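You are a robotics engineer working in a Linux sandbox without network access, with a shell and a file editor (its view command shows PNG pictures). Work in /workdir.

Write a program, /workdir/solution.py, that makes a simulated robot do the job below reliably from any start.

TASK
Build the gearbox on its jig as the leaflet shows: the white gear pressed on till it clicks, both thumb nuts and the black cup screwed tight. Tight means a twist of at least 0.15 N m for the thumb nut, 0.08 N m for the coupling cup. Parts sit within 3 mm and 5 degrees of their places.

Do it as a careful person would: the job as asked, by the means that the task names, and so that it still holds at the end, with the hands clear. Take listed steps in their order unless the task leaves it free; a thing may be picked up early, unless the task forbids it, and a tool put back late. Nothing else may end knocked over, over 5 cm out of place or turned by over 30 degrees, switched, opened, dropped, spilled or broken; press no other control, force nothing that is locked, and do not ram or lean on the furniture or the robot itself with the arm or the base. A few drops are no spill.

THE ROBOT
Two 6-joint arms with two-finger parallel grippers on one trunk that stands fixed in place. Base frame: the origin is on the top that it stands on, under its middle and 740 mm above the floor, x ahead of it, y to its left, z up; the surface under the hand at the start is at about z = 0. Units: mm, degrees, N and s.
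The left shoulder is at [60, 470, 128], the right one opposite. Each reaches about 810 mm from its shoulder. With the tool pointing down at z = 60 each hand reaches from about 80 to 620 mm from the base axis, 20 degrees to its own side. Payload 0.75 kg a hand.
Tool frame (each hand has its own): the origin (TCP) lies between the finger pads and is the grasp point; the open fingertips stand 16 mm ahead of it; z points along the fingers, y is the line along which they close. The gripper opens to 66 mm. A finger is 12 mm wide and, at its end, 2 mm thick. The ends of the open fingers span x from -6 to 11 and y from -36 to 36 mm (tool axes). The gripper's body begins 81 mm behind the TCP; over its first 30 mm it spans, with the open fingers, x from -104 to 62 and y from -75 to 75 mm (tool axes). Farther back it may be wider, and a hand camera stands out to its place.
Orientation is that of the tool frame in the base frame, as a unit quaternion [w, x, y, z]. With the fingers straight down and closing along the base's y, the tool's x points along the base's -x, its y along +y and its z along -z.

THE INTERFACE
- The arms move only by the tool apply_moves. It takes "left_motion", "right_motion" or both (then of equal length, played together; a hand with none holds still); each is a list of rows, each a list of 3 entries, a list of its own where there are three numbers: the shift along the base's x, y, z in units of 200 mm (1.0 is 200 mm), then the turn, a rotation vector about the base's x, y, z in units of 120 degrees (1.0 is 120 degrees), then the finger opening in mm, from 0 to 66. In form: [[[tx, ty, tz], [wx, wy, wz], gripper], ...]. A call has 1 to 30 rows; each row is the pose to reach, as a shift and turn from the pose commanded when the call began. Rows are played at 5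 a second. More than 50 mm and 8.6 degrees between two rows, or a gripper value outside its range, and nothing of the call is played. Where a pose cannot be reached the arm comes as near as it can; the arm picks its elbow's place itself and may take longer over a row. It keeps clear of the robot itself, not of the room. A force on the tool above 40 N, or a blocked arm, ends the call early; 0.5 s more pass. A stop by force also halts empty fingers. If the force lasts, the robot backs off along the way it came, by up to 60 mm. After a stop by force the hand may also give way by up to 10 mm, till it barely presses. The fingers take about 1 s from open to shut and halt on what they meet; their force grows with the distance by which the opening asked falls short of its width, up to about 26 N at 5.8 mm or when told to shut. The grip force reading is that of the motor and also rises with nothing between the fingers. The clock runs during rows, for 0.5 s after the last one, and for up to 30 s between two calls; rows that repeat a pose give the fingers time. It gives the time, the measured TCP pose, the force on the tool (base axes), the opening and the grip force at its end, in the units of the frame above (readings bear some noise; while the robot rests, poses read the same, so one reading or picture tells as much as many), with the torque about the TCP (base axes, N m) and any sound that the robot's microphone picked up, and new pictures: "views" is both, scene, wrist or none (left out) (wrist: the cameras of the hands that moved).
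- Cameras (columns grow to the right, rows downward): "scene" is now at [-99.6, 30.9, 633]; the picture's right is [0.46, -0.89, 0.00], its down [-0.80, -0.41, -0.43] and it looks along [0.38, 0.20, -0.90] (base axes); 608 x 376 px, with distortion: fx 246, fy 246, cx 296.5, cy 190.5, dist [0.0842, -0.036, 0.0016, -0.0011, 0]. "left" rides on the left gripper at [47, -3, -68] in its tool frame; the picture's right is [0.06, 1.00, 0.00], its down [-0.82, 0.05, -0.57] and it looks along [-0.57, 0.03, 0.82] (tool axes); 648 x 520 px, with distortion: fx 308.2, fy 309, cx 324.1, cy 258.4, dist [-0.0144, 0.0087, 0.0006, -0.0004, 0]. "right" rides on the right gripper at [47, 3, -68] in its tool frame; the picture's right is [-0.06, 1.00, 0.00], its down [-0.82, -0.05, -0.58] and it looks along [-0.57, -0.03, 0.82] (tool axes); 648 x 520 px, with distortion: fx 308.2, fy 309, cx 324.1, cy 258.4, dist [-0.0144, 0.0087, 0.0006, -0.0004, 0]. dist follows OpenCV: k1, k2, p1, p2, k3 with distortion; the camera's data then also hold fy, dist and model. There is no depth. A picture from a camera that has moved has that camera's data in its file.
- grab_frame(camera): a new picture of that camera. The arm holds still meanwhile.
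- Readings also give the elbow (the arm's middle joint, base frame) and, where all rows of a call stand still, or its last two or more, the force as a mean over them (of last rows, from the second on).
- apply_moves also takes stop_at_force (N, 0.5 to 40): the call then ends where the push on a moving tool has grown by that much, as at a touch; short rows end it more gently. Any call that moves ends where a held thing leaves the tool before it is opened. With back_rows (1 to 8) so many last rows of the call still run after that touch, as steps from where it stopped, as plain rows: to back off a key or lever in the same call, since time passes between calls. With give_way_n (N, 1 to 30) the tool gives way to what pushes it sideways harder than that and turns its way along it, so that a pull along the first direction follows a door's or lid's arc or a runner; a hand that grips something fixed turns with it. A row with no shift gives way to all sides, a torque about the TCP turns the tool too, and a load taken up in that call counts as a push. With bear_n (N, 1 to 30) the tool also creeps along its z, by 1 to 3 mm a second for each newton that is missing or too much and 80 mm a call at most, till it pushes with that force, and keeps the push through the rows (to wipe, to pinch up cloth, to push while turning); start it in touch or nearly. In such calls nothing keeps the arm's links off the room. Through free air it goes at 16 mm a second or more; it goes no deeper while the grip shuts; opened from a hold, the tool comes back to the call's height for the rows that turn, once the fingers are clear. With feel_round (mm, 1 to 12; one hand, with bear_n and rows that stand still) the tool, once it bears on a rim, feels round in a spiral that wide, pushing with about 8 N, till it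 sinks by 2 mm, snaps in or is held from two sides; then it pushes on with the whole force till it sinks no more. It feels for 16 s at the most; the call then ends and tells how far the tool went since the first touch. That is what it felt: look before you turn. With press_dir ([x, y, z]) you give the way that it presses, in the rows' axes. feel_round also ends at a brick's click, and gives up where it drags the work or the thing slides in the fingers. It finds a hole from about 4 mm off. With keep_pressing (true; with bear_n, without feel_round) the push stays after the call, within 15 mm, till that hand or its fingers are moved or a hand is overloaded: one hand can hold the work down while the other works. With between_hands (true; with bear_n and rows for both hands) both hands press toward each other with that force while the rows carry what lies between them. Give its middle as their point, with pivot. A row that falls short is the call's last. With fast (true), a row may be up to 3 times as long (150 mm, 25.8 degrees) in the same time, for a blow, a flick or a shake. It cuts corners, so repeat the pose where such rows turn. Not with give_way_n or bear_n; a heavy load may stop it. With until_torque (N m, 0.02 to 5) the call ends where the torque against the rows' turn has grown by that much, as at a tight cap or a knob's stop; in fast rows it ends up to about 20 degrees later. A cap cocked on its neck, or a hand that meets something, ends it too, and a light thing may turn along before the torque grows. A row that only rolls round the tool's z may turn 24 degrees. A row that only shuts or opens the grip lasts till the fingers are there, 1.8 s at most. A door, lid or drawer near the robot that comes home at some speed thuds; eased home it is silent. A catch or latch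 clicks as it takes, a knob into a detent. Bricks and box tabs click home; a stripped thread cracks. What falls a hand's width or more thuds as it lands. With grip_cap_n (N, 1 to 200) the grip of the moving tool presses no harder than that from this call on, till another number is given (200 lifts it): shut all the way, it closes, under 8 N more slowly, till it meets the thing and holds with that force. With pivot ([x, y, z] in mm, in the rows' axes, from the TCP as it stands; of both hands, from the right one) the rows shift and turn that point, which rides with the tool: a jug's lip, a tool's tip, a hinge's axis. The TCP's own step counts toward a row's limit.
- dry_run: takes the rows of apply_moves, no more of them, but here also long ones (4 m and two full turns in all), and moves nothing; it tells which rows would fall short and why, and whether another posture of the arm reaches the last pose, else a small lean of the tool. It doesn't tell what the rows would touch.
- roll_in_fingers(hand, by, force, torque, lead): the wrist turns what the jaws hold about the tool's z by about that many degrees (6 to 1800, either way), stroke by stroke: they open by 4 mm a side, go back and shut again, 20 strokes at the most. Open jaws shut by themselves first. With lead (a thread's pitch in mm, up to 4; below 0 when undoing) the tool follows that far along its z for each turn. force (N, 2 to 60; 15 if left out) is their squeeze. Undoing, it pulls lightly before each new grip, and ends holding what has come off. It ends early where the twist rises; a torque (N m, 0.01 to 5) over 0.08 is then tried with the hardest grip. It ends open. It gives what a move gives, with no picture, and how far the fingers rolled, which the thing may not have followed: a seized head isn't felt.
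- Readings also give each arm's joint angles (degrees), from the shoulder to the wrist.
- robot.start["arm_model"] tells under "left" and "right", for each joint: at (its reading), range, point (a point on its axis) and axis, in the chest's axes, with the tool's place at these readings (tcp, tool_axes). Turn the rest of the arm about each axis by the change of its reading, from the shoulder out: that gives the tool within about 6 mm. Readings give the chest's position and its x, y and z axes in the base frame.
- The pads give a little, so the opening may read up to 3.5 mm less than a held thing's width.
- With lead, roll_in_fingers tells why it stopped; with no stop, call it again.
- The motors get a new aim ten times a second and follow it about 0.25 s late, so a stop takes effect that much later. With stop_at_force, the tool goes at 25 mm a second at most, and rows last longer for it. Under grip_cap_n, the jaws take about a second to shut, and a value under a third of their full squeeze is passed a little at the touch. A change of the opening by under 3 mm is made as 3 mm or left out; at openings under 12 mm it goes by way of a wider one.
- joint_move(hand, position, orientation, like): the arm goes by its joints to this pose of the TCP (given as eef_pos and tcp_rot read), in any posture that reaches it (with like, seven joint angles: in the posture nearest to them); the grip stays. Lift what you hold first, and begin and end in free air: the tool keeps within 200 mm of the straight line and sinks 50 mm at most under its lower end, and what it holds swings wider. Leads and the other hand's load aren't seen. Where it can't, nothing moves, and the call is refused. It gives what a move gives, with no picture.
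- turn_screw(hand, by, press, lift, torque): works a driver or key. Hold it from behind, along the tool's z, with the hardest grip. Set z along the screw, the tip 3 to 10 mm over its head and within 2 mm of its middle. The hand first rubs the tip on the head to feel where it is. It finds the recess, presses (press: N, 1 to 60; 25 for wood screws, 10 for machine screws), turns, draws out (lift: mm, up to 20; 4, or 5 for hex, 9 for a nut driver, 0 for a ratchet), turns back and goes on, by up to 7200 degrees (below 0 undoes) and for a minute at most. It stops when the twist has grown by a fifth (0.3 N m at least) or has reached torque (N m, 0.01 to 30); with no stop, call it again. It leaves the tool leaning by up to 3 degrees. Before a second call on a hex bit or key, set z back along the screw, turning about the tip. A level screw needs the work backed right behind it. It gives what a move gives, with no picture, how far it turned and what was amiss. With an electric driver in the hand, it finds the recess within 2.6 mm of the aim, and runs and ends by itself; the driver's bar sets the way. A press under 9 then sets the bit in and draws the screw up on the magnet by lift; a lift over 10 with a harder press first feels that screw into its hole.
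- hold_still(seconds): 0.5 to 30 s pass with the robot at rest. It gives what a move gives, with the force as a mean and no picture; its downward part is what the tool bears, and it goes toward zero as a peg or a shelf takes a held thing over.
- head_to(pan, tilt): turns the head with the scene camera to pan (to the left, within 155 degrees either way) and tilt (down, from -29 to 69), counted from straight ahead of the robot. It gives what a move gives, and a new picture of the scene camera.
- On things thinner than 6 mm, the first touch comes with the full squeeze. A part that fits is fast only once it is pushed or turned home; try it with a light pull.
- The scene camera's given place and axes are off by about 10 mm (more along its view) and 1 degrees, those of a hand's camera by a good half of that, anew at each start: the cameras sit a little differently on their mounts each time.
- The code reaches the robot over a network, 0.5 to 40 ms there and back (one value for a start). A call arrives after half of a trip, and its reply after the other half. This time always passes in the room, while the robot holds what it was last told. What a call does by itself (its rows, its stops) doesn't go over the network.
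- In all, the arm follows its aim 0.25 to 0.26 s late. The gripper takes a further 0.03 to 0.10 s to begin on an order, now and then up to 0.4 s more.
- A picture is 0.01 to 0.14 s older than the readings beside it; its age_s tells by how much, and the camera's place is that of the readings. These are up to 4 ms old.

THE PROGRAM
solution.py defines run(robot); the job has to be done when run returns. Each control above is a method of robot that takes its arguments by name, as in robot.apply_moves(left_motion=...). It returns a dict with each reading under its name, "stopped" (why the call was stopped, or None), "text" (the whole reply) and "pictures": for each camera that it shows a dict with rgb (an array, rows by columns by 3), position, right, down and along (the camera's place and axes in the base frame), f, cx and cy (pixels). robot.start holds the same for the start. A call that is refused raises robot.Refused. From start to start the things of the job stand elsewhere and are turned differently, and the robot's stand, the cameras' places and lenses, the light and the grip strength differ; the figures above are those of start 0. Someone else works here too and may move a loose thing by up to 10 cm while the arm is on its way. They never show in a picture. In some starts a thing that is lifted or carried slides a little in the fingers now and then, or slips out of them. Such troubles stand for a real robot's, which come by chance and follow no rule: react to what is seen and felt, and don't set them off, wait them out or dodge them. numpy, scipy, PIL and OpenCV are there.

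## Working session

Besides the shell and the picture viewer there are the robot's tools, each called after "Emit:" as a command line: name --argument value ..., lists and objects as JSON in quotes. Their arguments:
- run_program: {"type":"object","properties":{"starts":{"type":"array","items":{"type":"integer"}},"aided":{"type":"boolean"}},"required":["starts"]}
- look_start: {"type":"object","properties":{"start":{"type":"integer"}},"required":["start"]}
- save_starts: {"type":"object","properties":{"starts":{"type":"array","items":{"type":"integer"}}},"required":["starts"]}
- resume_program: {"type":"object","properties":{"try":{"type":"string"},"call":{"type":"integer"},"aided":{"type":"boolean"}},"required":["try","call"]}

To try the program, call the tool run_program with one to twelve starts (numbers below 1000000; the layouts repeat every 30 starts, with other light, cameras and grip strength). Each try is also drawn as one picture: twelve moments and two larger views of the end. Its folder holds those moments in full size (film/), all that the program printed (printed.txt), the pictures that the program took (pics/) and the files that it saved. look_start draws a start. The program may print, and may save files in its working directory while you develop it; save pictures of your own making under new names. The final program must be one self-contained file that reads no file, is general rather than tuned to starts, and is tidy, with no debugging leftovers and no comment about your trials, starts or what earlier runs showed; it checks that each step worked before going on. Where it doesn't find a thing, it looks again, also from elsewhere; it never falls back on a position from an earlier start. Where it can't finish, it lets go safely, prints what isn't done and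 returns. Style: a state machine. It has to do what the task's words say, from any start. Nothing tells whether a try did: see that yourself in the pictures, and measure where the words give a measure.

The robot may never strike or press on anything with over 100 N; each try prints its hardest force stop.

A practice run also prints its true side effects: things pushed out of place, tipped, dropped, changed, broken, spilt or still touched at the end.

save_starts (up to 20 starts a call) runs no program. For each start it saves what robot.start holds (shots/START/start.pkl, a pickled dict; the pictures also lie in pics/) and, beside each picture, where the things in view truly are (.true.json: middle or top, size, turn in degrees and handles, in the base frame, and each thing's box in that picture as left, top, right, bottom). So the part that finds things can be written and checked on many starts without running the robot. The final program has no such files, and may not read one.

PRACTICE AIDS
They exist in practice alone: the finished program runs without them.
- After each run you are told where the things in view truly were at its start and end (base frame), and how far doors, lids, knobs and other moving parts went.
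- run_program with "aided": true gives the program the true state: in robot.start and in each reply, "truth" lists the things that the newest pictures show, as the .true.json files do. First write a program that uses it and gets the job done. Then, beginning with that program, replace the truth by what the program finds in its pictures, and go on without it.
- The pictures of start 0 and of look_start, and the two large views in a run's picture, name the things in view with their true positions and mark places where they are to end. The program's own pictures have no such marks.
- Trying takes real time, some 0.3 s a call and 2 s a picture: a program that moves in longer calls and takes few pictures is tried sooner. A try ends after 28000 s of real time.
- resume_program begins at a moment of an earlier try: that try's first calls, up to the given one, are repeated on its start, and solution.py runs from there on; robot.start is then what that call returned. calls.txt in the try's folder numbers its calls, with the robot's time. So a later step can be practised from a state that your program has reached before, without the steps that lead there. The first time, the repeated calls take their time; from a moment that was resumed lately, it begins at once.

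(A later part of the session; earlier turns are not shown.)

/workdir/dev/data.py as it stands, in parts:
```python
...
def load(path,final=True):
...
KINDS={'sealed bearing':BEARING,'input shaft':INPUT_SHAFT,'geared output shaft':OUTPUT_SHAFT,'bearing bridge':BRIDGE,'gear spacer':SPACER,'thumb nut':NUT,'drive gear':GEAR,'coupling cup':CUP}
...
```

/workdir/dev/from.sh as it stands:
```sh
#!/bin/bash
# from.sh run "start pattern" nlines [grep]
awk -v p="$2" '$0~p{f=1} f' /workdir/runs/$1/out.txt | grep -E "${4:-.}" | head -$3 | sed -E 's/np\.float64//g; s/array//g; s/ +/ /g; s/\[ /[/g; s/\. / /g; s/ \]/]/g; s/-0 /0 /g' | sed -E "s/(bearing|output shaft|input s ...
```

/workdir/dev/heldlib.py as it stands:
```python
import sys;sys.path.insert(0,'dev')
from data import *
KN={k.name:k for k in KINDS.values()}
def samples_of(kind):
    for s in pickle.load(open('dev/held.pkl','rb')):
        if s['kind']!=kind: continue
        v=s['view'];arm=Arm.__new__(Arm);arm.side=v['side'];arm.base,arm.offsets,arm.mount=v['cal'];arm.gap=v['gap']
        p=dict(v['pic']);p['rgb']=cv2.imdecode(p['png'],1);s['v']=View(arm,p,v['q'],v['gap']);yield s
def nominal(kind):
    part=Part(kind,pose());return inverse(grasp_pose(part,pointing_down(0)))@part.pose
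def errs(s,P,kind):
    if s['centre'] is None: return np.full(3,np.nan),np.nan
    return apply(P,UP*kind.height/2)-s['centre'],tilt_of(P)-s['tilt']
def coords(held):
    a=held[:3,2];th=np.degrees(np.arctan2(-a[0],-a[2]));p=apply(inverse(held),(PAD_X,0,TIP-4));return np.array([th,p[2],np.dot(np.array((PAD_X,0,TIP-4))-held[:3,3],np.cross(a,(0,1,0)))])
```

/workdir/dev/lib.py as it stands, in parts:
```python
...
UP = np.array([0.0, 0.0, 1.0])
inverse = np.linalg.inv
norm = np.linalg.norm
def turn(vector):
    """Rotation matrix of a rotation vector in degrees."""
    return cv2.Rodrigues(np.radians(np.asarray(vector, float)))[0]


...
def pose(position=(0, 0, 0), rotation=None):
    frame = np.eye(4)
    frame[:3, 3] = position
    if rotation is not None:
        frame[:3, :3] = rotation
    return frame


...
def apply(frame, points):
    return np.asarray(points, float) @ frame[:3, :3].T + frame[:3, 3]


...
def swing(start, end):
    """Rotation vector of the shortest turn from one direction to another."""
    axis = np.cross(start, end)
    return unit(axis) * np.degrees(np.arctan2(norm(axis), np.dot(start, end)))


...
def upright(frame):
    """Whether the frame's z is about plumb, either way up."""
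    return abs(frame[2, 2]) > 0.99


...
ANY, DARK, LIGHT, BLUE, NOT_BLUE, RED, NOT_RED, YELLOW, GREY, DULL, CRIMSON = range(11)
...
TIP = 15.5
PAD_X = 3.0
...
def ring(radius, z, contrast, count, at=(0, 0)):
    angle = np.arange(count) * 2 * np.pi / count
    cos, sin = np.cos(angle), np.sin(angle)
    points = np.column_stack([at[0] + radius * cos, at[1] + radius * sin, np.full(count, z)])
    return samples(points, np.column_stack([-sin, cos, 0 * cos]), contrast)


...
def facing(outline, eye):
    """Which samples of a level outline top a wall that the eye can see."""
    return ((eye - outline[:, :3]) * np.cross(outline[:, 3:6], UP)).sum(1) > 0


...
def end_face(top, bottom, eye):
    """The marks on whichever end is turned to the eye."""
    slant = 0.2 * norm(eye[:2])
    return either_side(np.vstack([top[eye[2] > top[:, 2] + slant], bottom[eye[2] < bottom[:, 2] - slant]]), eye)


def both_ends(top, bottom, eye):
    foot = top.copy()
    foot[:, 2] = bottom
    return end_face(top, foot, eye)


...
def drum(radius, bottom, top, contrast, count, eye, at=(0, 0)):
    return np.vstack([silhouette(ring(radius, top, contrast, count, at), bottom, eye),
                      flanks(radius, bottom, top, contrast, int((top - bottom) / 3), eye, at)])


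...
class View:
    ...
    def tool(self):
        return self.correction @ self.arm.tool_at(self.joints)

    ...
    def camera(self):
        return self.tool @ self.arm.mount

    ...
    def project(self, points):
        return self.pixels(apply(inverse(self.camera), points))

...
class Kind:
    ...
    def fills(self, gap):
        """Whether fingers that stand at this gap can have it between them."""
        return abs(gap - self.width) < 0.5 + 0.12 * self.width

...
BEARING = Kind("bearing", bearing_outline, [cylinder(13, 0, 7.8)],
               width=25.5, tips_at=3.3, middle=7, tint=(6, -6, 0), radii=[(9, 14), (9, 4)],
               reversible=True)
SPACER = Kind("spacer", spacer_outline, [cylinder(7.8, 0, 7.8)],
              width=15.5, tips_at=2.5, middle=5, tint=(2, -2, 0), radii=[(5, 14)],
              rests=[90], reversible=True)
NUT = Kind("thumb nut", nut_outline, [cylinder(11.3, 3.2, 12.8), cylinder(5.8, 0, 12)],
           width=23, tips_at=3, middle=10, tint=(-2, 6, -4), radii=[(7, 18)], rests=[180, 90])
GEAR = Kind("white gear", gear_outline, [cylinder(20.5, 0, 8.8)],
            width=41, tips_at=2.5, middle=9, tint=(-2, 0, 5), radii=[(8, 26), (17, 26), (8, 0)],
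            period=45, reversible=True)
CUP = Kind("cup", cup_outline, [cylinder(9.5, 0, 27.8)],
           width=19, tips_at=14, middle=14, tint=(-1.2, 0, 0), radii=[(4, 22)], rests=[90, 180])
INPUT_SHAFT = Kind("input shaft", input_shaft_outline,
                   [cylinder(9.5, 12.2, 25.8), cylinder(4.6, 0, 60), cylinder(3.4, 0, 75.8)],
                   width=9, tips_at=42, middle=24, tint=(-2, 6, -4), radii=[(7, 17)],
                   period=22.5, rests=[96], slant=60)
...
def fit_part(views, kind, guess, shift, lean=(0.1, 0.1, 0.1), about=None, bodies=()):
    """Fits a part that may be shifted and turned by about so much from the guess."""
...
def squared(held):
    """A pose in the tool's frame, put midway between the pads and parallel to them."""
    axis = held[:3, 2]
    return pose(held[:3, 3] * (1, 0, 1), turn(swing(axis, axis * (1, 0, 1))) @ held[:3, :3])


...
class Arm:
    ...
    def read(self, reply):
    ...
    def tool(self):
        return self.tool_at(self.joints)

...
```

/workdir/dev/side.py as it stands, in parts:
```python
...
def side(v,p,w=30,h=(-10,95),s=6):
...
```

```bash
cd /workdir && cat dev/sf.py; cat dev/dbg.py; cat dev/none.py; grep -n "held" runs/032_start18/out.txt | sed -n '20,40p' | cut -c1-200; dev/from.sh 032_start11 "pick upper" 24
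```

```text
import sys;sys.path.insert(0,'dev')
from data import *
import lib
# sf.py cols size pad run:call[,call..] ...   (call ending in n: no overlay)
cols,size,pad=map(int,sys.argv[1:4]);ims=[];lab=[];BYO={k.outline.__name__:k for k in KINDS.values()}
for a in sys.argv[4:]:
    run,calls=a.split(':');d=load(run if '_' in run else sorted(glob.glob(f'runs/*_start{run}'))[-1][5:])
    for c in calls.split(','):
        i=[k for k,v in enumerate(d['V']) if v.call+d.get('first',0)==int(c.rstrip('n'))][0];v=d['V'][i]
        if 'fits' in v.extra: n,Ps=v.extra['fits'][-1];P=Ps[-1]
        else: n,Ps=d['V'][i+1].extra['fits'][-1];P=Ps[0]
        k=BYO[n];o=k.outline(apply(inverse(P),v.camera[:3,3]));px=v.project(apply(P,k.corners));half=np.ptp(px,axis=0).max()/2+pad
        o=o[v.sees(apply(P,o[:,:3]),[(P,k.solids)])];print(a[:12],c,'axis',np.degrees(P[:2,2]))
        ims.append(draw(v,o[:0] if c.endswith('n') else o,P,half,size/2/half,c=(px.min(0)+px.max(0))/2)[:size,:size]);lab.append(run+':'+c)
mont(ims,cols,'v/a.png',lab)
import pickle, time
LOG, VIEWS, TAG = [], [], ['']
np.set_printoptions(precision=2, suppress=True, linewidth=170)
def dump(robot, **extra):
    for v in VIEWS:
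        if 'rgb' in v['pic']:
            v['pic'] = dict(v['pic']); v['pic']['png'] = cv2.imencode('.png', v['pic'].pop('rgb'))[1]
    pickle.dump(dict(log=LOG, views=VIEWS, start=robot.start, **extra), open('log.pkl', 'wb'))
NAMES={'bearing':'sealed bearing','input shaft':'input shaft','output shaft':'geared output shaft','bridge':'bearing bridge','spacer':'gear spacer','thumb nut':'thumb nut','white gear':'drive gear','cup':'coupling cup'}
LIMIT=[2300];OUT=[];FIRST=[0];STATES={};START=[None]
def say(*a):
    if not OUT: OUT.append(open('out.txt','w'))
    print(f'[{len(LOG)+FIRST[0]}]',*[round(float(x),2) if isinstance(x,float) else x for x in a],file=OUT[0],flush=True)
def record(arm):
    r=arm.reply;LOG.append(dict(side=arm.side,cmd=arm.command,q=arm.joints,tool=arm.tool,reply={k:v for k,v in r.items() if k not in("pictures","truth")}))
    odd=[l[:160] for l in r['text'].splitlines() if ': [' not in l and not l.startswith(('left_','right_','time','stops so')) and 'torque grew' not in l]
    if odd: say('  !!',odd)
def note(job,state):
    TAG[0]=f'{state.__name__} {job.step.name}';say('##',TAG[0],LOG[-1]['reply']['time'] if LOG else 0)
    if LOG and LOG[-1]['reply']['time']>LIMIT[0]: job.visits.update({getattr(job,n):99 for n in 'pick search fit check recover set_down'.split()})
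    P=lambda p:p and (p.kind.name,p.pose.copy(),p.support)
    STATES[len(LOG)+FIRST[0]]=dict(state=state.__name__,arms={a.side:(a.base,a.offsets,a.mount,a.command.copy(),a.opening,a.heard) for a in(job.left,job.right)},arm=job.arm.side,jig=job.jig,steps=len(job.steps),
        loose=[P(p) for p in job.loose],fitted=[P(p) for p in job.fitted],part=P(job.part),index=[k for k,p in enumerate(job.loose) if p is job.part],stands=[s[0] for s in job.stands],held=job.held,fastened=job.fastened)
def keep(fit):
    if hasattr(fit,'outline'): VIEWS[-1].setdefault('fits',[]).append((fit.outline_for.__name__,[inverse(v.correction)@fit.pose for v in fit.views]))
def versus(job,part):
    tr=START[0].get('truth');c=apply(part.pose,UP*part.kind.height/2);head=(part.kind.name,c.round(),round(tilt_of(part.pose)),round(part.support,2))
    if not tr: return head
    s=[t for t in tr if t['name']=='input shaft'][0]['centre'];W=job.jig@pose((75-s[0],225-s[1],0))
    for v in VIEWS[::-1]:
        T=[t for t in v['truth'] or [] if t['name']==NAMES[part.kind.name]]
        t=min(T,key=lambda t:norm(apply(W,t['centre'])-c),default=None)
        if t and (norm(apply(W,t['centre'])-c)<25 or part.kind not in(BEARING,NUT)): return (*head,'| err',(c-apply(W,t['centre'])).round(1),'tilt',t['tilt'],t['foot_top_z'],'' if v is VIEWS[-1] else 'old')
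    return (*head,'| NO TRUTH')
RESUME=None
def debug(robot):
    START[0]=robot.start
    if RESUME:
        d=pickle.load(open(f'/workdir/runs/{RESUME[0]}/log.pkl','rb'));s=d['states'][RESUME[1]];FIRST[0]=RESUME[1];now=robot.start;robot.start=START[0]=d['start']
    job=Job(robot)
    if RESUME:
        K={st.kind.name:st.kind for st in STEPS};P=lambda p:p and Part(K[p[0]],*p[1:])
        for a in(job.left,job.right):
            a.read(now);a.base,a.offsets,a.mount,a.command,a.opening,a.heard=s['arms'][a.side]
        job.arm=getattr(job,s['arm']);job.jig=s['jig'];job.surveyed=True;job.steps=job.steps[-s['steps']:];job.loose=[P(p) for p in s['loose']];job.fitted=[P(p) for p in s['fitted']]
        job.part=job.loose[s['index'][0]] if s['index'] else P(s['part']);job.stands=[(f,STAND_SOLIDS) for f in s['stands']];job.held=s['held'];job.fastened=s['fastened'];job.survey=getattr(job,RESUME[2] if len(RESUME)>2 else s['state'])
    try: job.run()
    finally: say('END',time.process_time());dump(robot,cal=(job.jig,job.left.offsets,job.left.mount),right=(job.right.base,job.right.offsets,job.right.mount),states=STATES,first=FIRST[0])
TORQUES=[]
def torques():
    s=' '.join(f'{q-TORQUES[0][0]:.0f}:{100*t:.0f}' for q,t in TORQUES);TORQUES.clear();return s

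105:[191]  held 8.7 [ 7.3 -0.1 -2.2 -0.1  5.8] 0.78 input shaft [332. 246.  66.] 6 1.0 | err [-0.9  0.9  3.6] tilt 7 [23.0, 101.0] 
107:[193]  held 8.7 [11.  -0.4  1.3  2.2 14.7] 0.82 input shaft [334. 239.  63.] 21 1.0 | err [-1.   1.4  1.7] tilt 22 [21.0, 100.0] 
112:[198]  held 8.7 [-0.   0.   0.3 -0.1  0.2] 0.85 input shaft [336. 242.  69.] 1 1.0 | err [-0.9  1.7  1.7] tilt 1 [29.0, 105.0] 
116:[204]  held 8.7 [ 0.8 -0.1 -0.1  0.2  1.1] 0.87 input shaft [336. 241.  63.] 1 1.0 | err [-0.5  1.4  1.3] tilt 2 [23.0, 100.0] 
118:[206]  held 8.7 [-2.3  0.9 -3.3 -1.2 -5.5] 0.64 input shaft [335. 245.  59.] 4 1.0 | err [-0.8  3.8  5. ] tilt 1 [16.0, 92.0] 
120:[208]  held 8.7 [-1.2  0.7  3.5 -0.7  1.1] 0.76 input shaft [334. 244.  53.] 3 1.0 | err [-0.5  1.7  1.7] tilt 2 [13.0, 90.0] 
130:[226]  held 37.7 [ 0.3  0.2  0.1 -0.5 -0.3] 0.68 bridge [211. 158.  23.] 0 1.0 | err [-0.4  0.1 -2.6] tilt 0 [20.0, 32.0] 
133:[230]  held 37.7 [-0.2  0.   0.1 -0.1  0. ] 0.6 bridge [337. 221.  99.] 1 1.0 | err [-1.2  0.2 -1.6] tilt 1 [95.0, 107.0] 
151:[262]  held 22.6 [0.2 0.  0.2 0.1 0.5] 0.76 thumb nut [145. -14.  22.] 1 1.0 | err [ 2.   0.4 -1.1] tilt 1 [16.0, 30.0] 
154:[266]  held 22.3 [-0.7  0.1  0.8 -0.1 -1.1] 0.83 thumb nut [337. 280.  82.] 1 1.0 | err [-0.7  0.1  0.7] tilt 0 [74.0, 88.0] 
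184:[357]  held 22.6 [ 0.4  0.  -0.6  0.1  1.3] 0.56 thumb nut [416. -49.  22.] 2 1.0 | err [0.4 0.2 0.3] tilt 0 [15.0, 28.0] 
191:[378]  held 22.9 [ -3.9  -0.1  -1.1   0.  -26.4] 0.5 thumb nut [201.  11.  24.] 26 1.0 | err [ 1.6 -1.7 -0.8] tilt 0 [18.0, 31.0] 
194:[382]  held 22.9 [-0.1  0.1  0.5 -0.1 -1. ] 0.76 thumb nut [335. 158.  82.] 1 1.0 | err [-0.5  0.   1.9] tilt 0 [74.0, 87.0] 
226:[477]  held 24.9 [-0.1  0.1 -0.  -0.  -2.4] 0.89 bearing [181. 369.  25.] 3 1.0 | err [-2.3 -0.1  0.5] tilt 0 [20.0, 28.0] 
229:[482]  held 24.9 [-0.   0.   0.1  0.   0.6] 0.99 bearing [334. 202.  81.] 1 1.0 | err [-0.1  0.3  0.1] tilt 3 [77.0, 86.0] 
246:[514]  held 24.9 [-0.3  0.2 -0.1 -0.1 -1.4] 1.0 bearing [447. 308.  23.] 2 1.0 | err [-1.3  1.8  0.2] tilt 1 [19.0, 27.0] 
249:[517]  held 24.9 [-0.1 -0.   0.1 -0.1 -0.2] 0.97 bearing [335. 239. 100.] 0 1.0 | err [-0.6  0.4 -0.2] tilt 2 [96.0, 105.0] 
270:[559]  held 14.8 [-0.2  0.  -0.4  0.1 -4.6] 0.89 spacer [357. -89.  22.] 4 1.0 | err [-0.1 -1.   0.8] tilt 0 [17.0, 25.0] 
277:[579]  held 14.8 [-0.1  0.   0.1 -0.1 -4.7] 0.75 spacer [199.  16.  21.] 4 1.0 | err [ 1.6  0.3 -0.4] tilt 1 [17.0, 25.0] 
284:[594]  held 14.8 [ 0.3  0.  -0.  -0.1 -5.3] 0.8 spacer [197.  25.  21.] 5 1.0 | err [ 1.4  0.2 -0. ] tilt 1 [17.0, 25.0] 
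291:[612]  held 14.8 [ 0.   0.   0.1 -0.  -4.2] 0.75 spacer [197.  22.  21.] 4 1.0 | err [ 1.5  0.8 -1.1] tilt 0 [18.0, 26.0] 
[418] ## pick upper output bearing 884.0
[418] plan left [-25 282 -109 -30 0 0 0.] 41.5 [313 353 4.] 0 1.0 | err [-0.3 0.6 -0] tilt 0 [0.0 8.0] 
[420] close [[1.6 0.4 0.5 -0.1 -0.3 -0] 1.0] [315 353 5.] 0 1.0 | err [1.3 1 0.5] tilt 0 [0.0 8.0] 
[424] grasp [0.24 -0.07 -0.37]
[427] held 25.1 [0 0 -0.1 0.1 -1.8] 1.0 [313 353 24.] 2 1.0 | err [0.8 1 0.5] tilt 0 [20.0 28.0] 
[427] ## fit upper output bearing 900.5
[430] jig [-0.24 0.48 0.14 0 0.02 0.03] 0.93 0.2
[430] held 25.1 [-0.2 0 0 -0.1 -0.4] 1.0 [331 189 79.] 0 1.0 | err [0.2 -0.7 -0.9] tilt 2 [75.0 84.0] 
[435] over 16 [-0.9 -0.03 18.3]
[436] dip [-0.8 -0.01 16.99] [-5.5 4.6 -0.4]
[437] scr [0.46 -0.16 13.41] [-1.7 1.1 2.2]
[438] scr [-0.19 0.79 3.6] [0.5 -1 3.4]
[439] scr [-0.79 0.54 2.41] [2.4 -3 8.8]
[441] ## check upper output bearing 936.3
[443] jig [-0.24 0.43 -0.2 0.03 0.09 0] 0.79 0.38
[445] jig [0.02 -0.06 -0.32 -0.05 -0.1 0.16] 0.93 0.43
[445] check [-0.87 0.37 0.1] 1.02 0.96 [331 190 58.] 1 1.0 | err [0.1 -0.3 -0] tilt 0 [54.0 62.0] 
[445] ## advance upper output bearing 941.8
[445] ## pick upper input bearing 941.8
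[445] plan left [0 506 -110 165 -3 -10 0.] 41.5 [571 471 4.] 0 0.73 | err [4.7 -1.1 -0.1] tilt 0 [0.0 8.0] 
[448] close [[-1.9 -0.6 1.3 -0.1 0.2 0] 1.0] [569 471 5.] 0 1.0 | err [2.8 -1.7 1.3] tilt 0 [0.0 8.0] 
[453] grasp [0.24 0.16 0.68]
[456] held 25.0 [-0.9 0.1 -0.6 0 -5.8] 1.0 [566 470 21.] 7 1.0 | err [1.7 -1.2 1.6] tilt 1 [15.0 23.0] 
[456] ## set_down upper input bearing 963.5
```

```bash
cd /workdir && export OMP_NUM_THREADS=1 && python dev/sf.py 4 300 14 18:262,357,378,378n,382,559,579,579n
```

```text
18:262,357,3 262 axis [ 0.4  -1.17]
18:262,357,3 357 axis [0.99 1.34]
18:262,357,3 378 axis [-12.53  21.85]
18:262,357,3 378n axis [-12.53  21.85]
18:262,357,3 382 axis [-0.41  0.77]
18:262,357,3 559 axis [-2.21 -3.85]
18:262,357,3 579 axis [-1.2   4.02]
18:262,357,3 579n axis [-1.2   4.02]
```

View /workdir/v/a.png

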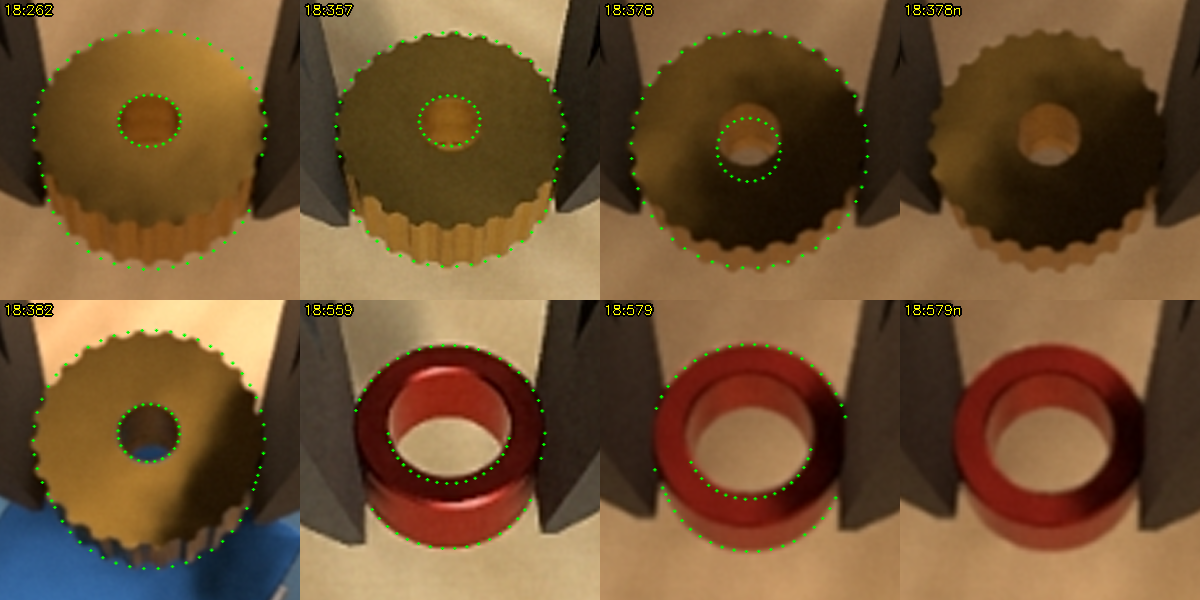

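```bash
cd /workdir && export OMP_NUM_THREADS=1 && cat > dev/t9.py <<'E'
from heldlib import *
import lib
def fit0(view,kind,held,lean=6):
    pads = pose((PAD_X, 0, TIP - 4))
    return fit_part([view], kind, view.tool@squared(held), (2, 1, 0.5), (min(1,lean), lean, min(2,lean)), view.tool @ pads)
def test(kind,label,lean=6,S={}):
    if kind.name not in S:
        S[kind.name]=[s for s in samples_of(kind.name) if s['tilt'] is not None and s['tilt']<=1 and kind.fills(s['v'].gap) and s['tag'].startswith('pick')][:70]
    R=[]
    for s in S[kind.name]:
        v=s['v'];P=v.tool@s['held'];c=apply(P,UP*kind.height/2);G=pose(c-UP*kind.height/2,turn(swing(P[:3,2],UP))@P[:3,:3]);H=inverse(v.tool)@G
        f=fit0(v,kind,H,lean);R.append((f.x[4],f.support,f.x[0],f.x[2]))
    R=np.array(R);print(label,len(R),'lean',np.percentile(R[:,0],[0,10,50,90,100]).round(1),'sup',np.percentile(R[:,1],[0,10,50]),'x',np.median(R[:,2]).round(2),'z',np.median(R[:,3]).round(2),flush=True)
if __name__=='__main__':
  for r,z,R,b,t in((5.05,8,7.95,1,8),(4.7,7.6,7.95,1,8),(4.7,7.6,7.95,0.4,7.6),(4.6,7.6,7.95,0.4,7.6),(4.8,8,7.95,0.4,7.6),(4.7,8,7.95,0.4,7.6),(4.7,8,7.95,0,8)):
    def o(eye):
        bore = ring(r, z, DULL, 40)
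        return np.vstack([drum(R, b, t, CRIMSON, 48, eye), both_ends(bore[facing(bore, eye)], 0, eye)])
    SPACER.outline=o;test(SPACER,(r,z,R,b,t))
  for c in(DARK,ANY):
    def o(eye):
        neck = np.vstack([ring(3.15, 0, c, 16), ring(6, 0, ANY, 24)])
        return np.vstack([drum(11.8, 3, 13, YELLOW, 48, eye), end_face(ring(3.15, 13, c, 24), neck, eye)])
    NUT.outline=o;test(NUT,c)
  def o(eye):
        neck = np.vstack([ring(3.15, 0, c, 16), ring(6, 0, ANY, 24)])
        return np.vstack([drum(11.8, 3, 13, ANY, 48, eye), end_face(ring(3.15, 13, c, 24), neck, eye)])
  NUT.outline=o;test(NUT,'any any')
  test(BEARING,'bearing');test(GEAR,'gear');test(CUP,'cup')
E
python dev/t9.py
```

```text
(5.05, 8, 7.95, 1, 8) 38 lean [-17.7  -4.5  -3.3   1.8   4.5] sup [0.48 0.68 0.76] x 0.14 z -0.12
(4.7, 7.6, 7.95, 1, 8) 38 lean [-6.2 -4.9 -1.8  1.7  2.7] sup [0.62 0.69 0.75] x 0.13 z -0.12
(4.7, 7.6, 7.95, 0.4, 7.6) 38 lean [-6.7 -2.6 -0.9  1.2  3.3] sup [0.63 0.68 0.72] x -0.16 z -0.2
(4.6, 7.6, 7.95, 0.4, 7.6) 38 lean [-6.3 -2.6 -0.7  0.8  3.3] sup [0.61 0.68 0.72] x -0.13 z -0.21
(4.8, 8, 7.95, 0.4, 7.6) 38 lean [-7.4 -2.8 -0.6  1.3  3.3] sup [0.61 0.68 0.72] x -0.15 z -0.2
(4.7, 8, 7.95, 0.4, 7.6) 38 lean [-4.  -2.7 -1.   0.8  3.3] sup [0.61 0.67 0.73] x -0.12 z -0.19
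(4.7, 8, 7.95, 0, 8) 38 lean [-6.8 -5.7 -1.6  1.7  3.9] sup [0.64 0.69 0.73] x -0.14 z 0.3
1 56 lean [-3.9 -1.5  1.1  3.6  7.6] sup [0.37 0.53 0.74] x 0.03 z -0.07
0 56 lean [-3.  -2.1 -0.8  1.8  3. ] sup [0.45 0.65 0.78] x 0.07 z -0.14
any any 56 lean [-3.3 -2.4 -0.7  2.3  3.3] sup [0.49 0.65 0.82] x 0.05 z -0.09
bearing 70 lean [-3.9 -2.6 -1.6 -0.7  0.4] sup [0.96 0.99 1.  ] x 0.08 z 0.01
gear 20 lean [-0.7 -0.5 -0.   0.3  0.8] sup [0.91 0.95 1.  ] x 0.13 z -0.19
cup 23 lean [-0.9 -0.6  0.2  0.7  0.8] sup [0.73 0.76 0.83] x 0.07 z -0.12
```

```bash
cd /workdir && export OMP_NUM_THREADS=1 && dev/from.sh 032_start16 "pick spacer" 14; cat dev/calls.py; ls runs/032_start16 runs/032_start16/film; ls runs/032_start16/pics | tail -3
```

```text
[511] ## pick spacer 1104.1
[511] plan left [-79 504 -110 -90 0 0 0.] 31.5 [160 -21 4.] 0 0.97 | err [-0.8 0.1 -0.2] tilt 0 [0.0 8.0] 
[513] close [[0.9 -2.2 0.2 0.1 0.1 0] 0.62] [161 -23 4.] 0 1.0 | err [0.1 -2.1 -0] tilt 0 [0.0 8.0] 
[523] SETBACK the fingers don't get down beside the part
[523] ## recover spacer 1131.2
[525] ## search spacer 1134.0
[533] have [218 37 4.] 0 1.0 | err [-0.3 -0.9 -0.8] tilt 0 [0.0 9.0] 
[533] have [497 -98 14.] 0 0.77 | err [1.3 -0.1 -0.3] tilt 0 [0.0 28.0] 
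[533] have [160 -22 4.] 0 1.0 | err [-0.6 -1 0] tilt 0 [0.0 8.0] 
[533] ## pick spacer 1153.4
[533] plan left [-79 505 -110 -90 0 0 0.] 31.5 [160 -22 4.] 0 1.0 | err [-0.6 -1 0] tilt 0 [0.0 8.0] 
[536] close [[0.4 -0.9 0.2 0.2 0.1 0] 0.61] [160 -23 4.] 0 1.0 | err [-0.2 -1.9 0.2] tilt 0 [0.0 8.0] 
[546] SETBACK the fingers don't get down beside the part
[546] ## recover spacer 1181.9
import sys;sys.path.insert(0,'dev')
from data import *
d=pickle.load(open(f'runs/{sys.argv[1]}/log.pkl','rb'))
for k in range(int(sys.argv[2])-1,int(sys.argv[3])):
    e=d['log'][k-d.get('first',0)];r=e['reply'];s=e['side']
    print(k+1,s[0],e['cmd'].round(1),(e['q']-e['cmd']).round(1),apply(e['tool'],(PAD_X,0,TIP)).round(1),np.round(r[s+'_wrist_force']),r[s+'_finger_gap'])
runs/032_start16:
calls.txt
film
film.png
log.pkl
out.txt
pics
printed.txt
solution.py

runs/032_start16/film:
00_0s.png
01_41s.png
02_96s.png
03_175s.png
04_281s.png
05_399s.png
06_610s.png
07_837s.png
08_1034s.png
09_1215s.png
10_1502s.png
11_1739s.png
846_left.png
848_left.json
848_left.png
```

```bash
cd /workdir && export OMP_NUM_THREADS=1 && python dev/calls.py 032_start16 513 523; grep -E " cal " runs/032_start16/out.txt | cut -c1-200; ls runs/032_start16/pics | grep -E "^5[12]" | tr '\n' ' '; python - <<'E'
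import cv2,numpy as np
a=cv2.imread('runs/032_start16/pics/513_left.png');b=cv2.imread('runs/032_start16/pics/531_left.png')
cv2.imwrite('v/a.png',np.hstack([a,b]))
E
```

```text
513 l [-78.7  34.4  72.3   2.7  74.   13.7] [-0.2  1.   0.5 -0.3  0.5 -0.5] [154.5 -21.3  29.1] [-3. 15.  0.] 66.0
514 l [-78.4  36.2  73.8   3.1  71.   13.7] [-0.4  0.6  0.4 -0.6  0.4 -0.5] [156.8 -22.4   8.9] [-0. -2.  5.] 31.0
515 l [-78.5  35.7  73.4   2.9  71.2  13.5] [-0.3  1.6  0.3 -0.2  0.5 -0.5] [157.3 -22.7   7. ] [ 0. -6. -3.] 31.0
516 l [-78.5  35.7  73.4   2.9  71.2  13.5] [-0.1  1.1  0.7  0.   0.3 -0. ] [159.7 -22.2   9.4] [  2. -11.  -2.] 31.0
517 l [-78.5  35.7  73.4   2.9  71.2  13.5] [-0.1  0.8  1.   0.  -0.1 -0.1] [160.  -22.2  10.6] [  2. -11.  -2.] 31.0
518 l [-78.5  36.5  74.1   2.9  69.8  13.5] [ 0.   0.3  0.7 -0.   0.2 -0.1] [160.8 -23.5   6. ] [ 1. -8.  2.] 31.0
519 l [-78.5  36.5  74.1   2.9  69.8  13.5] [ 0.   0.3  0.8 -0.   0.1  0.1] [160.8 -23.5   6.1] [-2.  8.  2.] 31.0
520 l [-78.5  36.5  74.1   2.9  69.8  13.5] [ 0.1  0.4  0.6 -0.1  0.3  0.2] [160.8 -23.7   6. ] [-1.  8.  5.] 31.0
521 l [-78.5  36.5  74.1   2.9  69.8  13.5] [ 0.1  0.3  0.7 -0.1  0.2  0.2] [160.8 -23.7   6.1] [0. 2. 8.] 31.0
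522 l [-78.5  36.5  74.1   2.9  69.8  13.5] [ 0.   0.3  0.8 -0.   0.1  0.1] [160.7 -23.7   6.1] [ 0.  0. 10.] 31.0
523 l [-78.5  36.5  74.1   2.9  69.8  13.5] [ 0.1  0.4  0.6 -0.1  0.3  0.3] [160.7 -23.8   6.1] [-2. 14. 10.] 31.0
[33]  cal 8 True 0.24 [ -0.09   0.21  -2.91  -1.96  -2.08   3.35   0.97  -0.39   0.21   0.16   0.07   4.84 -28.11   1.6 ]
[56]  cal 6 True 0.29 [  0.26  -0.29  -3.54  -0.6    1.64   0.48  -0.55   3.37  -0.89  -0.22   0.36  35.97 -14.74  -2.58]
511_left.json 511_left.png 514_left.json 514_left.png 521_left.json 521_left.png 529_left.json 529_left.png [ WARN:0@0.011] global loadsave.cpp:275 findDecoder imread_('runs/032_start16/pics/513_left.png'): can't open/read file: check file path/integrity
[ WARN:0@0.011] global loadsave.cpp:275 findDecoder imread_('runs/032_start16/pics/531_left.png'): can't open/read file: check file path/integrity
Traceback (most recent call last):
  File "<stdin>", line 3, in <module>
cv2.error: OpenCV(4.12.0) :-1: error: (-5:Bad argument) in function 'imwrite'
> Overload resolution failed:
>  - img data type = object is not supported
>  - Expected Ptr<cv::UMat> for argument 'img'
```

View /workdir/v/a.png

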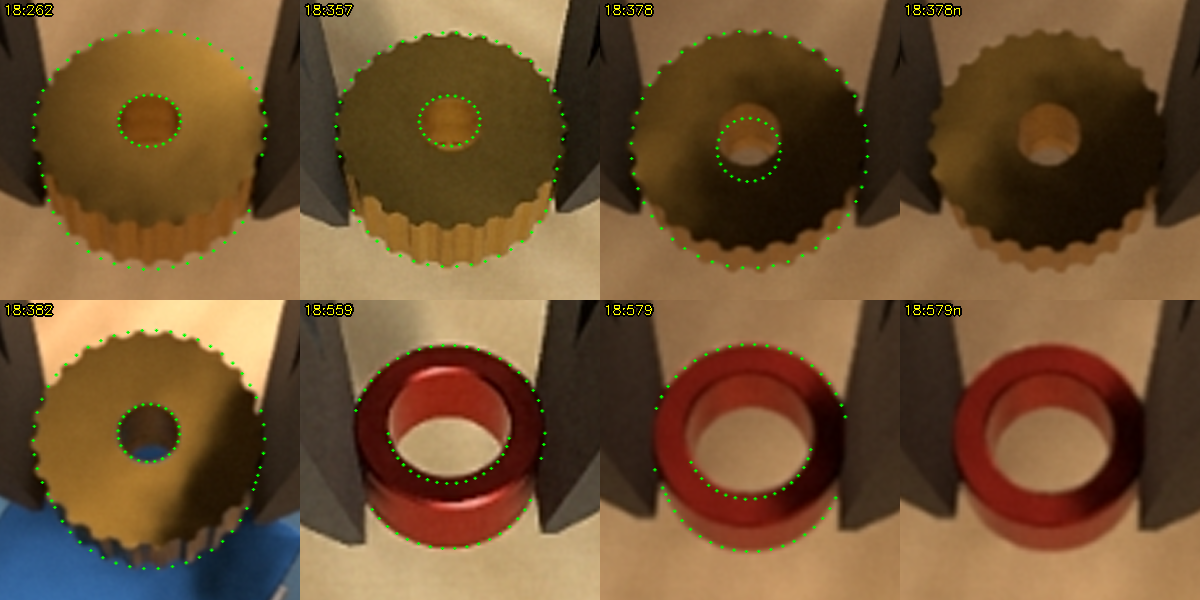

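```bash
cd /workdir && export OMP_NUM_THREADS=1 && python - <<'E'
import sys;sys.path.insert(0,'dev')
from data import *
d=load('032_start16')
V={v.call:v for v in d['V']};print([c for c in V if 505<c<540])
a=V[513];n,Ps=a.extra['fits'][-1];P=Ps[-1]
o=SPACER.outline(apply(inverse(P),a.camera[:3,3]));im=a.rgb.copy()
for p in a.project(apply(P,o[:,:3])): im[int(round(p[1])),int(round(p[0]))]=(0,255,0)
cs=[c for c in V if 525<c<534]
cv2.imwrite('v/a.png',np.hstack([im,V[cs[1]].rgb])[...,::-1])
print(a.truth)
E
```

```text
[509, 511, 513, 527, 529, 531, 533, 536]
[{'name': 'sealed bearing', 'centre': [335.0, 242.0, 58.0], 'size': [26.0, 26.0, 8.0], 'yaw': 177.0, 'tilt': 0, 'foot_top_z': [54.0, 62.0]}, {'name': 'sealed bearing', 'centre': [335.0, 242.0, 20.0], 'size': [26.0, 26.0, 8.0], 'yaw': 111.0, 'tilt': 0, 'foot_top_z': [16.0, 24.0]}, {'name': 'sealed bearing', 'centre': [335.0, 205.0, 58.0], 'size': [26.0, 26.0, 8.0], 'yaw': 56.0, 'tilt': 0, 'foot_top_z': [54.0, 62.0]}, {'name': 'sealed bearing', 'centre': [335.0, 205.0, 20.0], 'size': [26.0, 26.0, 8.0], 'yaw': -5.0, 'tilt': 0, 'foot_top_z': [16.0, 24.0]}, {'name': 'input shaft', 'centre': [335.0, 242.0, 51.0], 'size': [19.0, 19.0, 76.0], 'yaw': -170.0, 'tilt': 0, 'foot_top_z': [13.0, 89.0]}, {'name': 'geared output shaft', 'centre': [334.0, 205.0, 42.0], 'size': [54.0, 54.0, 57.0], 'yaw': -144.0, 'tilt': 0, 'foot_top_z': [13.0, 70.0]}, {'name': 'bearing bridge', 'centre': [335.0, 221.0, 52.0], 'size': [144.0, 38.0, 12.0], 'yaw': -90.0, 'tilt': 0, 'foot_top_z': [46.0, 58.0]}, {'name': 'gear spacer', 'centre': [163.0, -17.0, 4.0], 'size': [16.0, 16.0, 8.0], 'yaw': -74.0, 'tilt': 0, 'foot_top_z': [0.0, 8.0]}, {'name': 'thumb nut', 'centre': [335.0, 160.0, 60.0], 'size': [23.0, 23.0, 13.0], 'yaw': 148.0, 'tilt': 0, 'foot_top_z':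 [54.0, 67.0]}, {'name': 'thumb nut', 'centre': [335.0, 282.0, 60.0], 'size': [23.0, 23.0, 13.0], 'yaw': -26.0, 'tilt': 0, 'foot_top_z': [54.0, 67.0]}, {'name': 'drive gear', 'centre': [220.0, 43.0, 5.0], 'size': [41.0, 41.0, 9.0], 'yaw': -85.0, 'tilt': 0, 'foot_top_z': [0.0, 9.0]}, {'name': 'coupling cup', 'centre': [499.0, -88.0, 14.0], 'size': [19.0, 19.0, 28.0], 'yaw': 106.0, 'tilt': 0, 'foot_top_z': [0.0, 28.0]}, {'name': 'front aerofoil', 'centre': [239.0, -265.0, 8.0], 'size': [105.0, 29.0, 15.0], 'yaw': -90.0, 'tilt': 0, 'foot_top_z': [0.0, 15.0]}, {'name': 'left side pod', 'centre': [321.0, -225.0, 12.0], 'size': [26.0, 57.0, 23.0], 'yaw': -90.0, 'tilt': 0, 'foot_top_z': [0.0, 23.0]}, {'name': 'engine cowl', 'centre': [335.0, -310.0, 18.0], 'size': [29.0, 101.0, 35.0], 'yaw': -90.0, 'tilt': 0, 'foot_top_z': [0.0, 35.0]}, {'name': 'yellow-ringed slick tyre', 'centre': [425.0, -306.0, 24.0], 'size': [42.0, 42.0, 20.0], 'yaw': -90.0, 'tilt': 88, 'foot_top_z': [3.0, 45.0]}]
```

View /workdir/v/a.png

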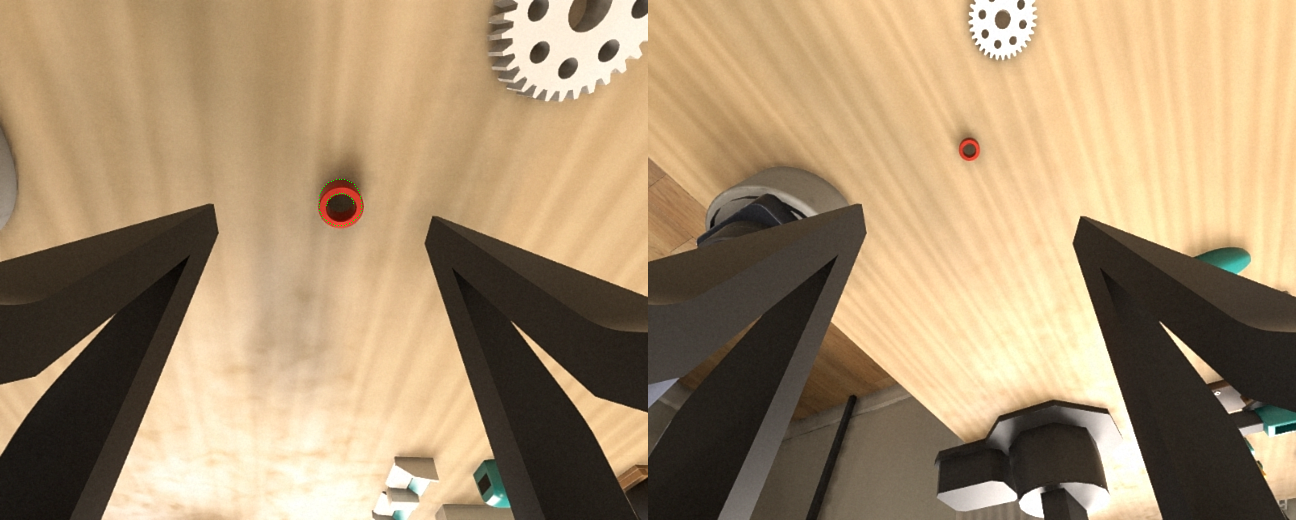

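```bash
cd /workdir && export OMP_NUM_THREADS=1 && cat dev/data.py | head -40; cat > dev/t10.py <<'E'
import sys;sys.path.insert(0,'dev')
from data import *
import re
def o(eye):
    bore = ring(4.7, 8, DULL, 40)
    return np.vstack([drum(7.95, 0.4, 7.6, CRIMSON, 48, eye), both_ends(bore[facing(bore, eye)], 0, eye)])
BYO={k.outline.__name__:k for k in KINDS.values()}
SPACER.outline=o
for r in sorted(glob.glob('runs/032_*')):
    d=load(r[5:]);calls=[int(m.group(1)) for m in re.finditer(r'\[(\d+)\]\s+close',open(r+'/out.txt').read())];out=[];last=None
    for v in d['V']:
        if v.call in calls and 'fits' in v.extra:
            n,Ps=v.extra['fits'][-1];k=BYO[n];P=Ps[-1].copy()
            if not upright(P) or k in(INPUT_SHAFT,) or P[2,3]>8: continue
            if last is not None and norm(P[:3,3]-last)<25: continue
            last=P[:3,3].copy()
            P[2,3]=0
            f=fit_part([v],k,P,(4,4,6),(0.1,0.1,0.1))
            out.append(f"{v.arm.side[0]}{k.name[:2]}({P[0,3]:.0f},{P[1,3]:.0f}){f.pose[2,3]:+.1f}/{f.support*100:.0f}")
    print(r[14:],' '.join(out),flush=True)
E
python dev/t10.py
```

```text
import pickle,glob,sys,os
sys.path.insert(0,'/workdir/dev')
from lib import *
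from mont import mont
class FakeRobot:
    def __init__(s,start): s.start=start
def load(path,final=True):
    d=pickle.load(open(path if path.endswith('.pkl') else f'/workdir/runs/{path}/log.pkl','rb'))
    arms={}
    for side in('left','right'):
        arms[side]=Arm(FakeRobot(d['start']),side)
    if d.get('cal') is not None:
        d['jig'],arms['left'].offsets,arms['left'].mount=d['cal']
    vs=[]
    for v in d['views']:
        p=dict(v['pic']);p['rgb']=cv2.imdecode(p['png'],1)
        arm=arms[v['side']]
        if not final or v['side']=='right':
            arm=Arm(FakeRobot(d['start']),v['side']);arm.base,arm.offsets,arm.mount=v['cal']
        w=View(arm,p,v['q'],v['gap']);w.tag=v['tag'];w.truth=v['truth'];w.call=v['call'];w.extra=v
        vs.append(w)
    d['V']=vs;d['arms']=arms
    tr=d['start'].get('truth')
    if tr and 'jig' in d:
        s=[t for t in tr if t['name']=='input shaft'][0]['centre'];d['W']=d['jig']@pose((75-s[0],225-s[1],0))
    return d
def bgr(v): return v.rgb[...,::-1].copy()
KINDS={'sealed bearing':BEARING,'input shaft':INPUT_SHAFT,'geared output shaft':OUTPUT_SHAFT,'bearing bridge':BRIDGE,'gear spacer':SPACER,'thumb nut':NUT,'drive gear':GEAR,'coupling cup':CUP}
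def draw(v,o,P,half=60,sc=4,hits=None,c=None):
    px=v.project(apply(P,o[:,:3]));c=(px.min(0)+px.max(0))/2 if c is None else c
    M=np.array([[sc,0,half*sc-c[0]*sc],[0,sc,half*sc-c[1]*sc]]);im=cv2.warpAffine(bgr(v),M,(int(2*half*sc),)*2,flags=cv2.INTER_CUBIC)
    for k,q in enumerate(px): cv2.circle(im,tuple(np.round((M@[*q,1])*8).astype(int)),8,(0,255,0) if hits is None or hits[k] else (0,0,255),-1,cv2.LINE_AA,3)
    return im[::-1,::-1].copy()
def drawfit(f,half=60,sc=3): return draw(f.view,f.outline,f.pose,half,sc,f.hits)
1 lbe(180,282)+0.7/100 lbe(216,234)+0.6/100 lou(214,96)+0.0/0 lbr(188,-107)+4.3/78 lth(470,215)-1.2/87 rth(453,-78)+1.2/96 lth(244,-3)+3.5/94 lbe(268,412)-0.9/100 lbe(472,306)-0.4/100 lsp(219,189)+1.7/74 lwh(312,54)+2.1/100 lcu(425,169)+0.4/92
11 lbe(147,88)-0.9/100 lbe(204,366)+0.7/99 lou(407,64)+0.1/84 lbr(219,246)+0.2/73 lth(413,184)+0.3/94 rth(375,-78)+0.2/97 lth(242,-1)-1.3/92 lbe(315,353)+1.2/100 lbe(569,471)+2.7/100 lbe(326,465)+2.0/100
12 lbe(354,510)+1.8/98 lbe(425,113)+0.0/0 lbe(155,179)-0.3/100 lou(303,384)+0.5/75 lbr(386,10)-0.1/73 lth(218,45)-2.4/83 lth(127,45)-3.5/87 lbe(444,227)+0.9/100 lbe(481,146)+0.4/100 lsp(494,275)+1.0/74 lwh(231,-107)-2.0/100 lcu(285,37)-1.5/96
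15 lbe(331,483)-0.2/100 lbe(215,136)+0.7/100 rbr(341,-78)+0.2/77 lbr(304,-61)+1.5/78 lth(169,288)+0.8/92 lth(116,153)+1.9/86 lbe(254,236)+0.1/100 lbe(462,303)-0.4/100 lbe(312,376)+0.2/100 lbe(209,246)+0.3/100 rsp(507,-50)+0.1/74 lsp(171,-26)+1.6/73 lwh(208,38)+1.4/100 lcu(354,68)+0.6/92
16 lbe(179,192)+1.7/100 lbe(50,299)+1.7/100 lou(259,271)+0.9/86 rbr(427,-117)+0.9/72 lbr(318,-62)+3.9/78 lth(236,171)+1.9/94 lth(430,32)+2.7/85 lbe(424,305)-0.7/100 lbe(485,433)-1.2/100 lbe(327,436)-1.1/100 lsp(161,-23)+6.0/70
17 lbe(159,257)-0.1/100 lbe(159,310)-0.1/100 lou(449,125)+0.6/88 lbr(364,-31)+0.1/79 lth(214,274)+0.6/95 lth(437,303)+0.6/94 lbe(239,209)+0.2/100 lbe(229,511)+0.7/100 lsp(160,183)+0.3/79 lwh(227,44)-0.2/100 lcu(372,72)+0.4/93
18 lbe(206,468)+1.4/100 lbe(256,342)+0.9/100 lou(454,61)+0.4/83 lbr(212,157)-0.1/82 lth(146,-16)-1.9/95 rth(416,-48)+0.8/90 lth(201,11)-2.0/87 lbe(181,369)+0.8/100 lbe(447,309)+1.2/100 rsp(358,-88)+0.8/77 lsp(200,13)-1.7/73
23 lbe(438,100)+0.6/100 lbe(403,182)+0.6/100 lou(317,584)+0.3/93 lbr(178,107)+1.8/84 lth(398,255)+0.7/94 lth(399,34)+2.4/91 lbe(308,425)+0.1/100 lbe(296,472)+0.1/100 lsp(441,248)+1.3/76 lwh(208,275)+1.0/100 lcu(370,134)+1.0/93
28 lbe(284,469)-0.1/100 lbe(366,75)+1.0/100 lbr(171,65)+2.2/74 lth(231,-39)+2.2/91 lth(436,207)+0.8/92 lbe(324,532)+0.2/100 lbe(225,404)-0.1/100 lsp(240,241)+1.0/77 lwh(260,179)+0.8/100 lcu(298,57)+1.3/92
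3 lbe(187,168)+2.0/98 lbe(403,330)+0.1/100 lou(314,428)+0.0/80 lbr(350,37)+2.2/77 lth(174,85)+1.8/94 lth(434,258)+0.3/96 lbe(224,417)-0.1/100 lbe(445,158)+1.8/100 lsp(162,300)+0.4/77 lwh(224,312)+0.1/100 rcu(509,-46)+1.4/90 lcu(245,-1)+2.2/84
4 lbe(232,106)+0.3/95 lbe(251,342)-0.0/100 lou(113,256)-0.1/83 rbr(446,-83)+1.8/77 lbr(171,30)+0.8/84 lth(388,9)+0.5/90 lth(450,250)+0.5/85 lbe(419,197)+1.0/100 lbe(479,359)+0.9/100 lbe(312,376)+0.8/100 lsp(462,152)+1.1/77 lsp(284,69)+0.2/64 lwh(363,79)+0.9/100 lcu(286,-28)+0.9/88
6 lbe(255,162)+0.0/0 lbe(91,274)+1.2/100 lbe(204,354)+0.4/100 lou(463,359)+0.7/79 lbr(418,43)+1.0/81 lth(451,205)+1.1/90 rth(428,-116)+2.2/91 lth(215,-3)+2.4/88 lbe(282,359)+0.0/100 lbe(167,181)+0.6/100 lsp(288,-0)+2.4/75 lwh(208,240)+1.0/100 lcu(194,117)+1.6/94
```

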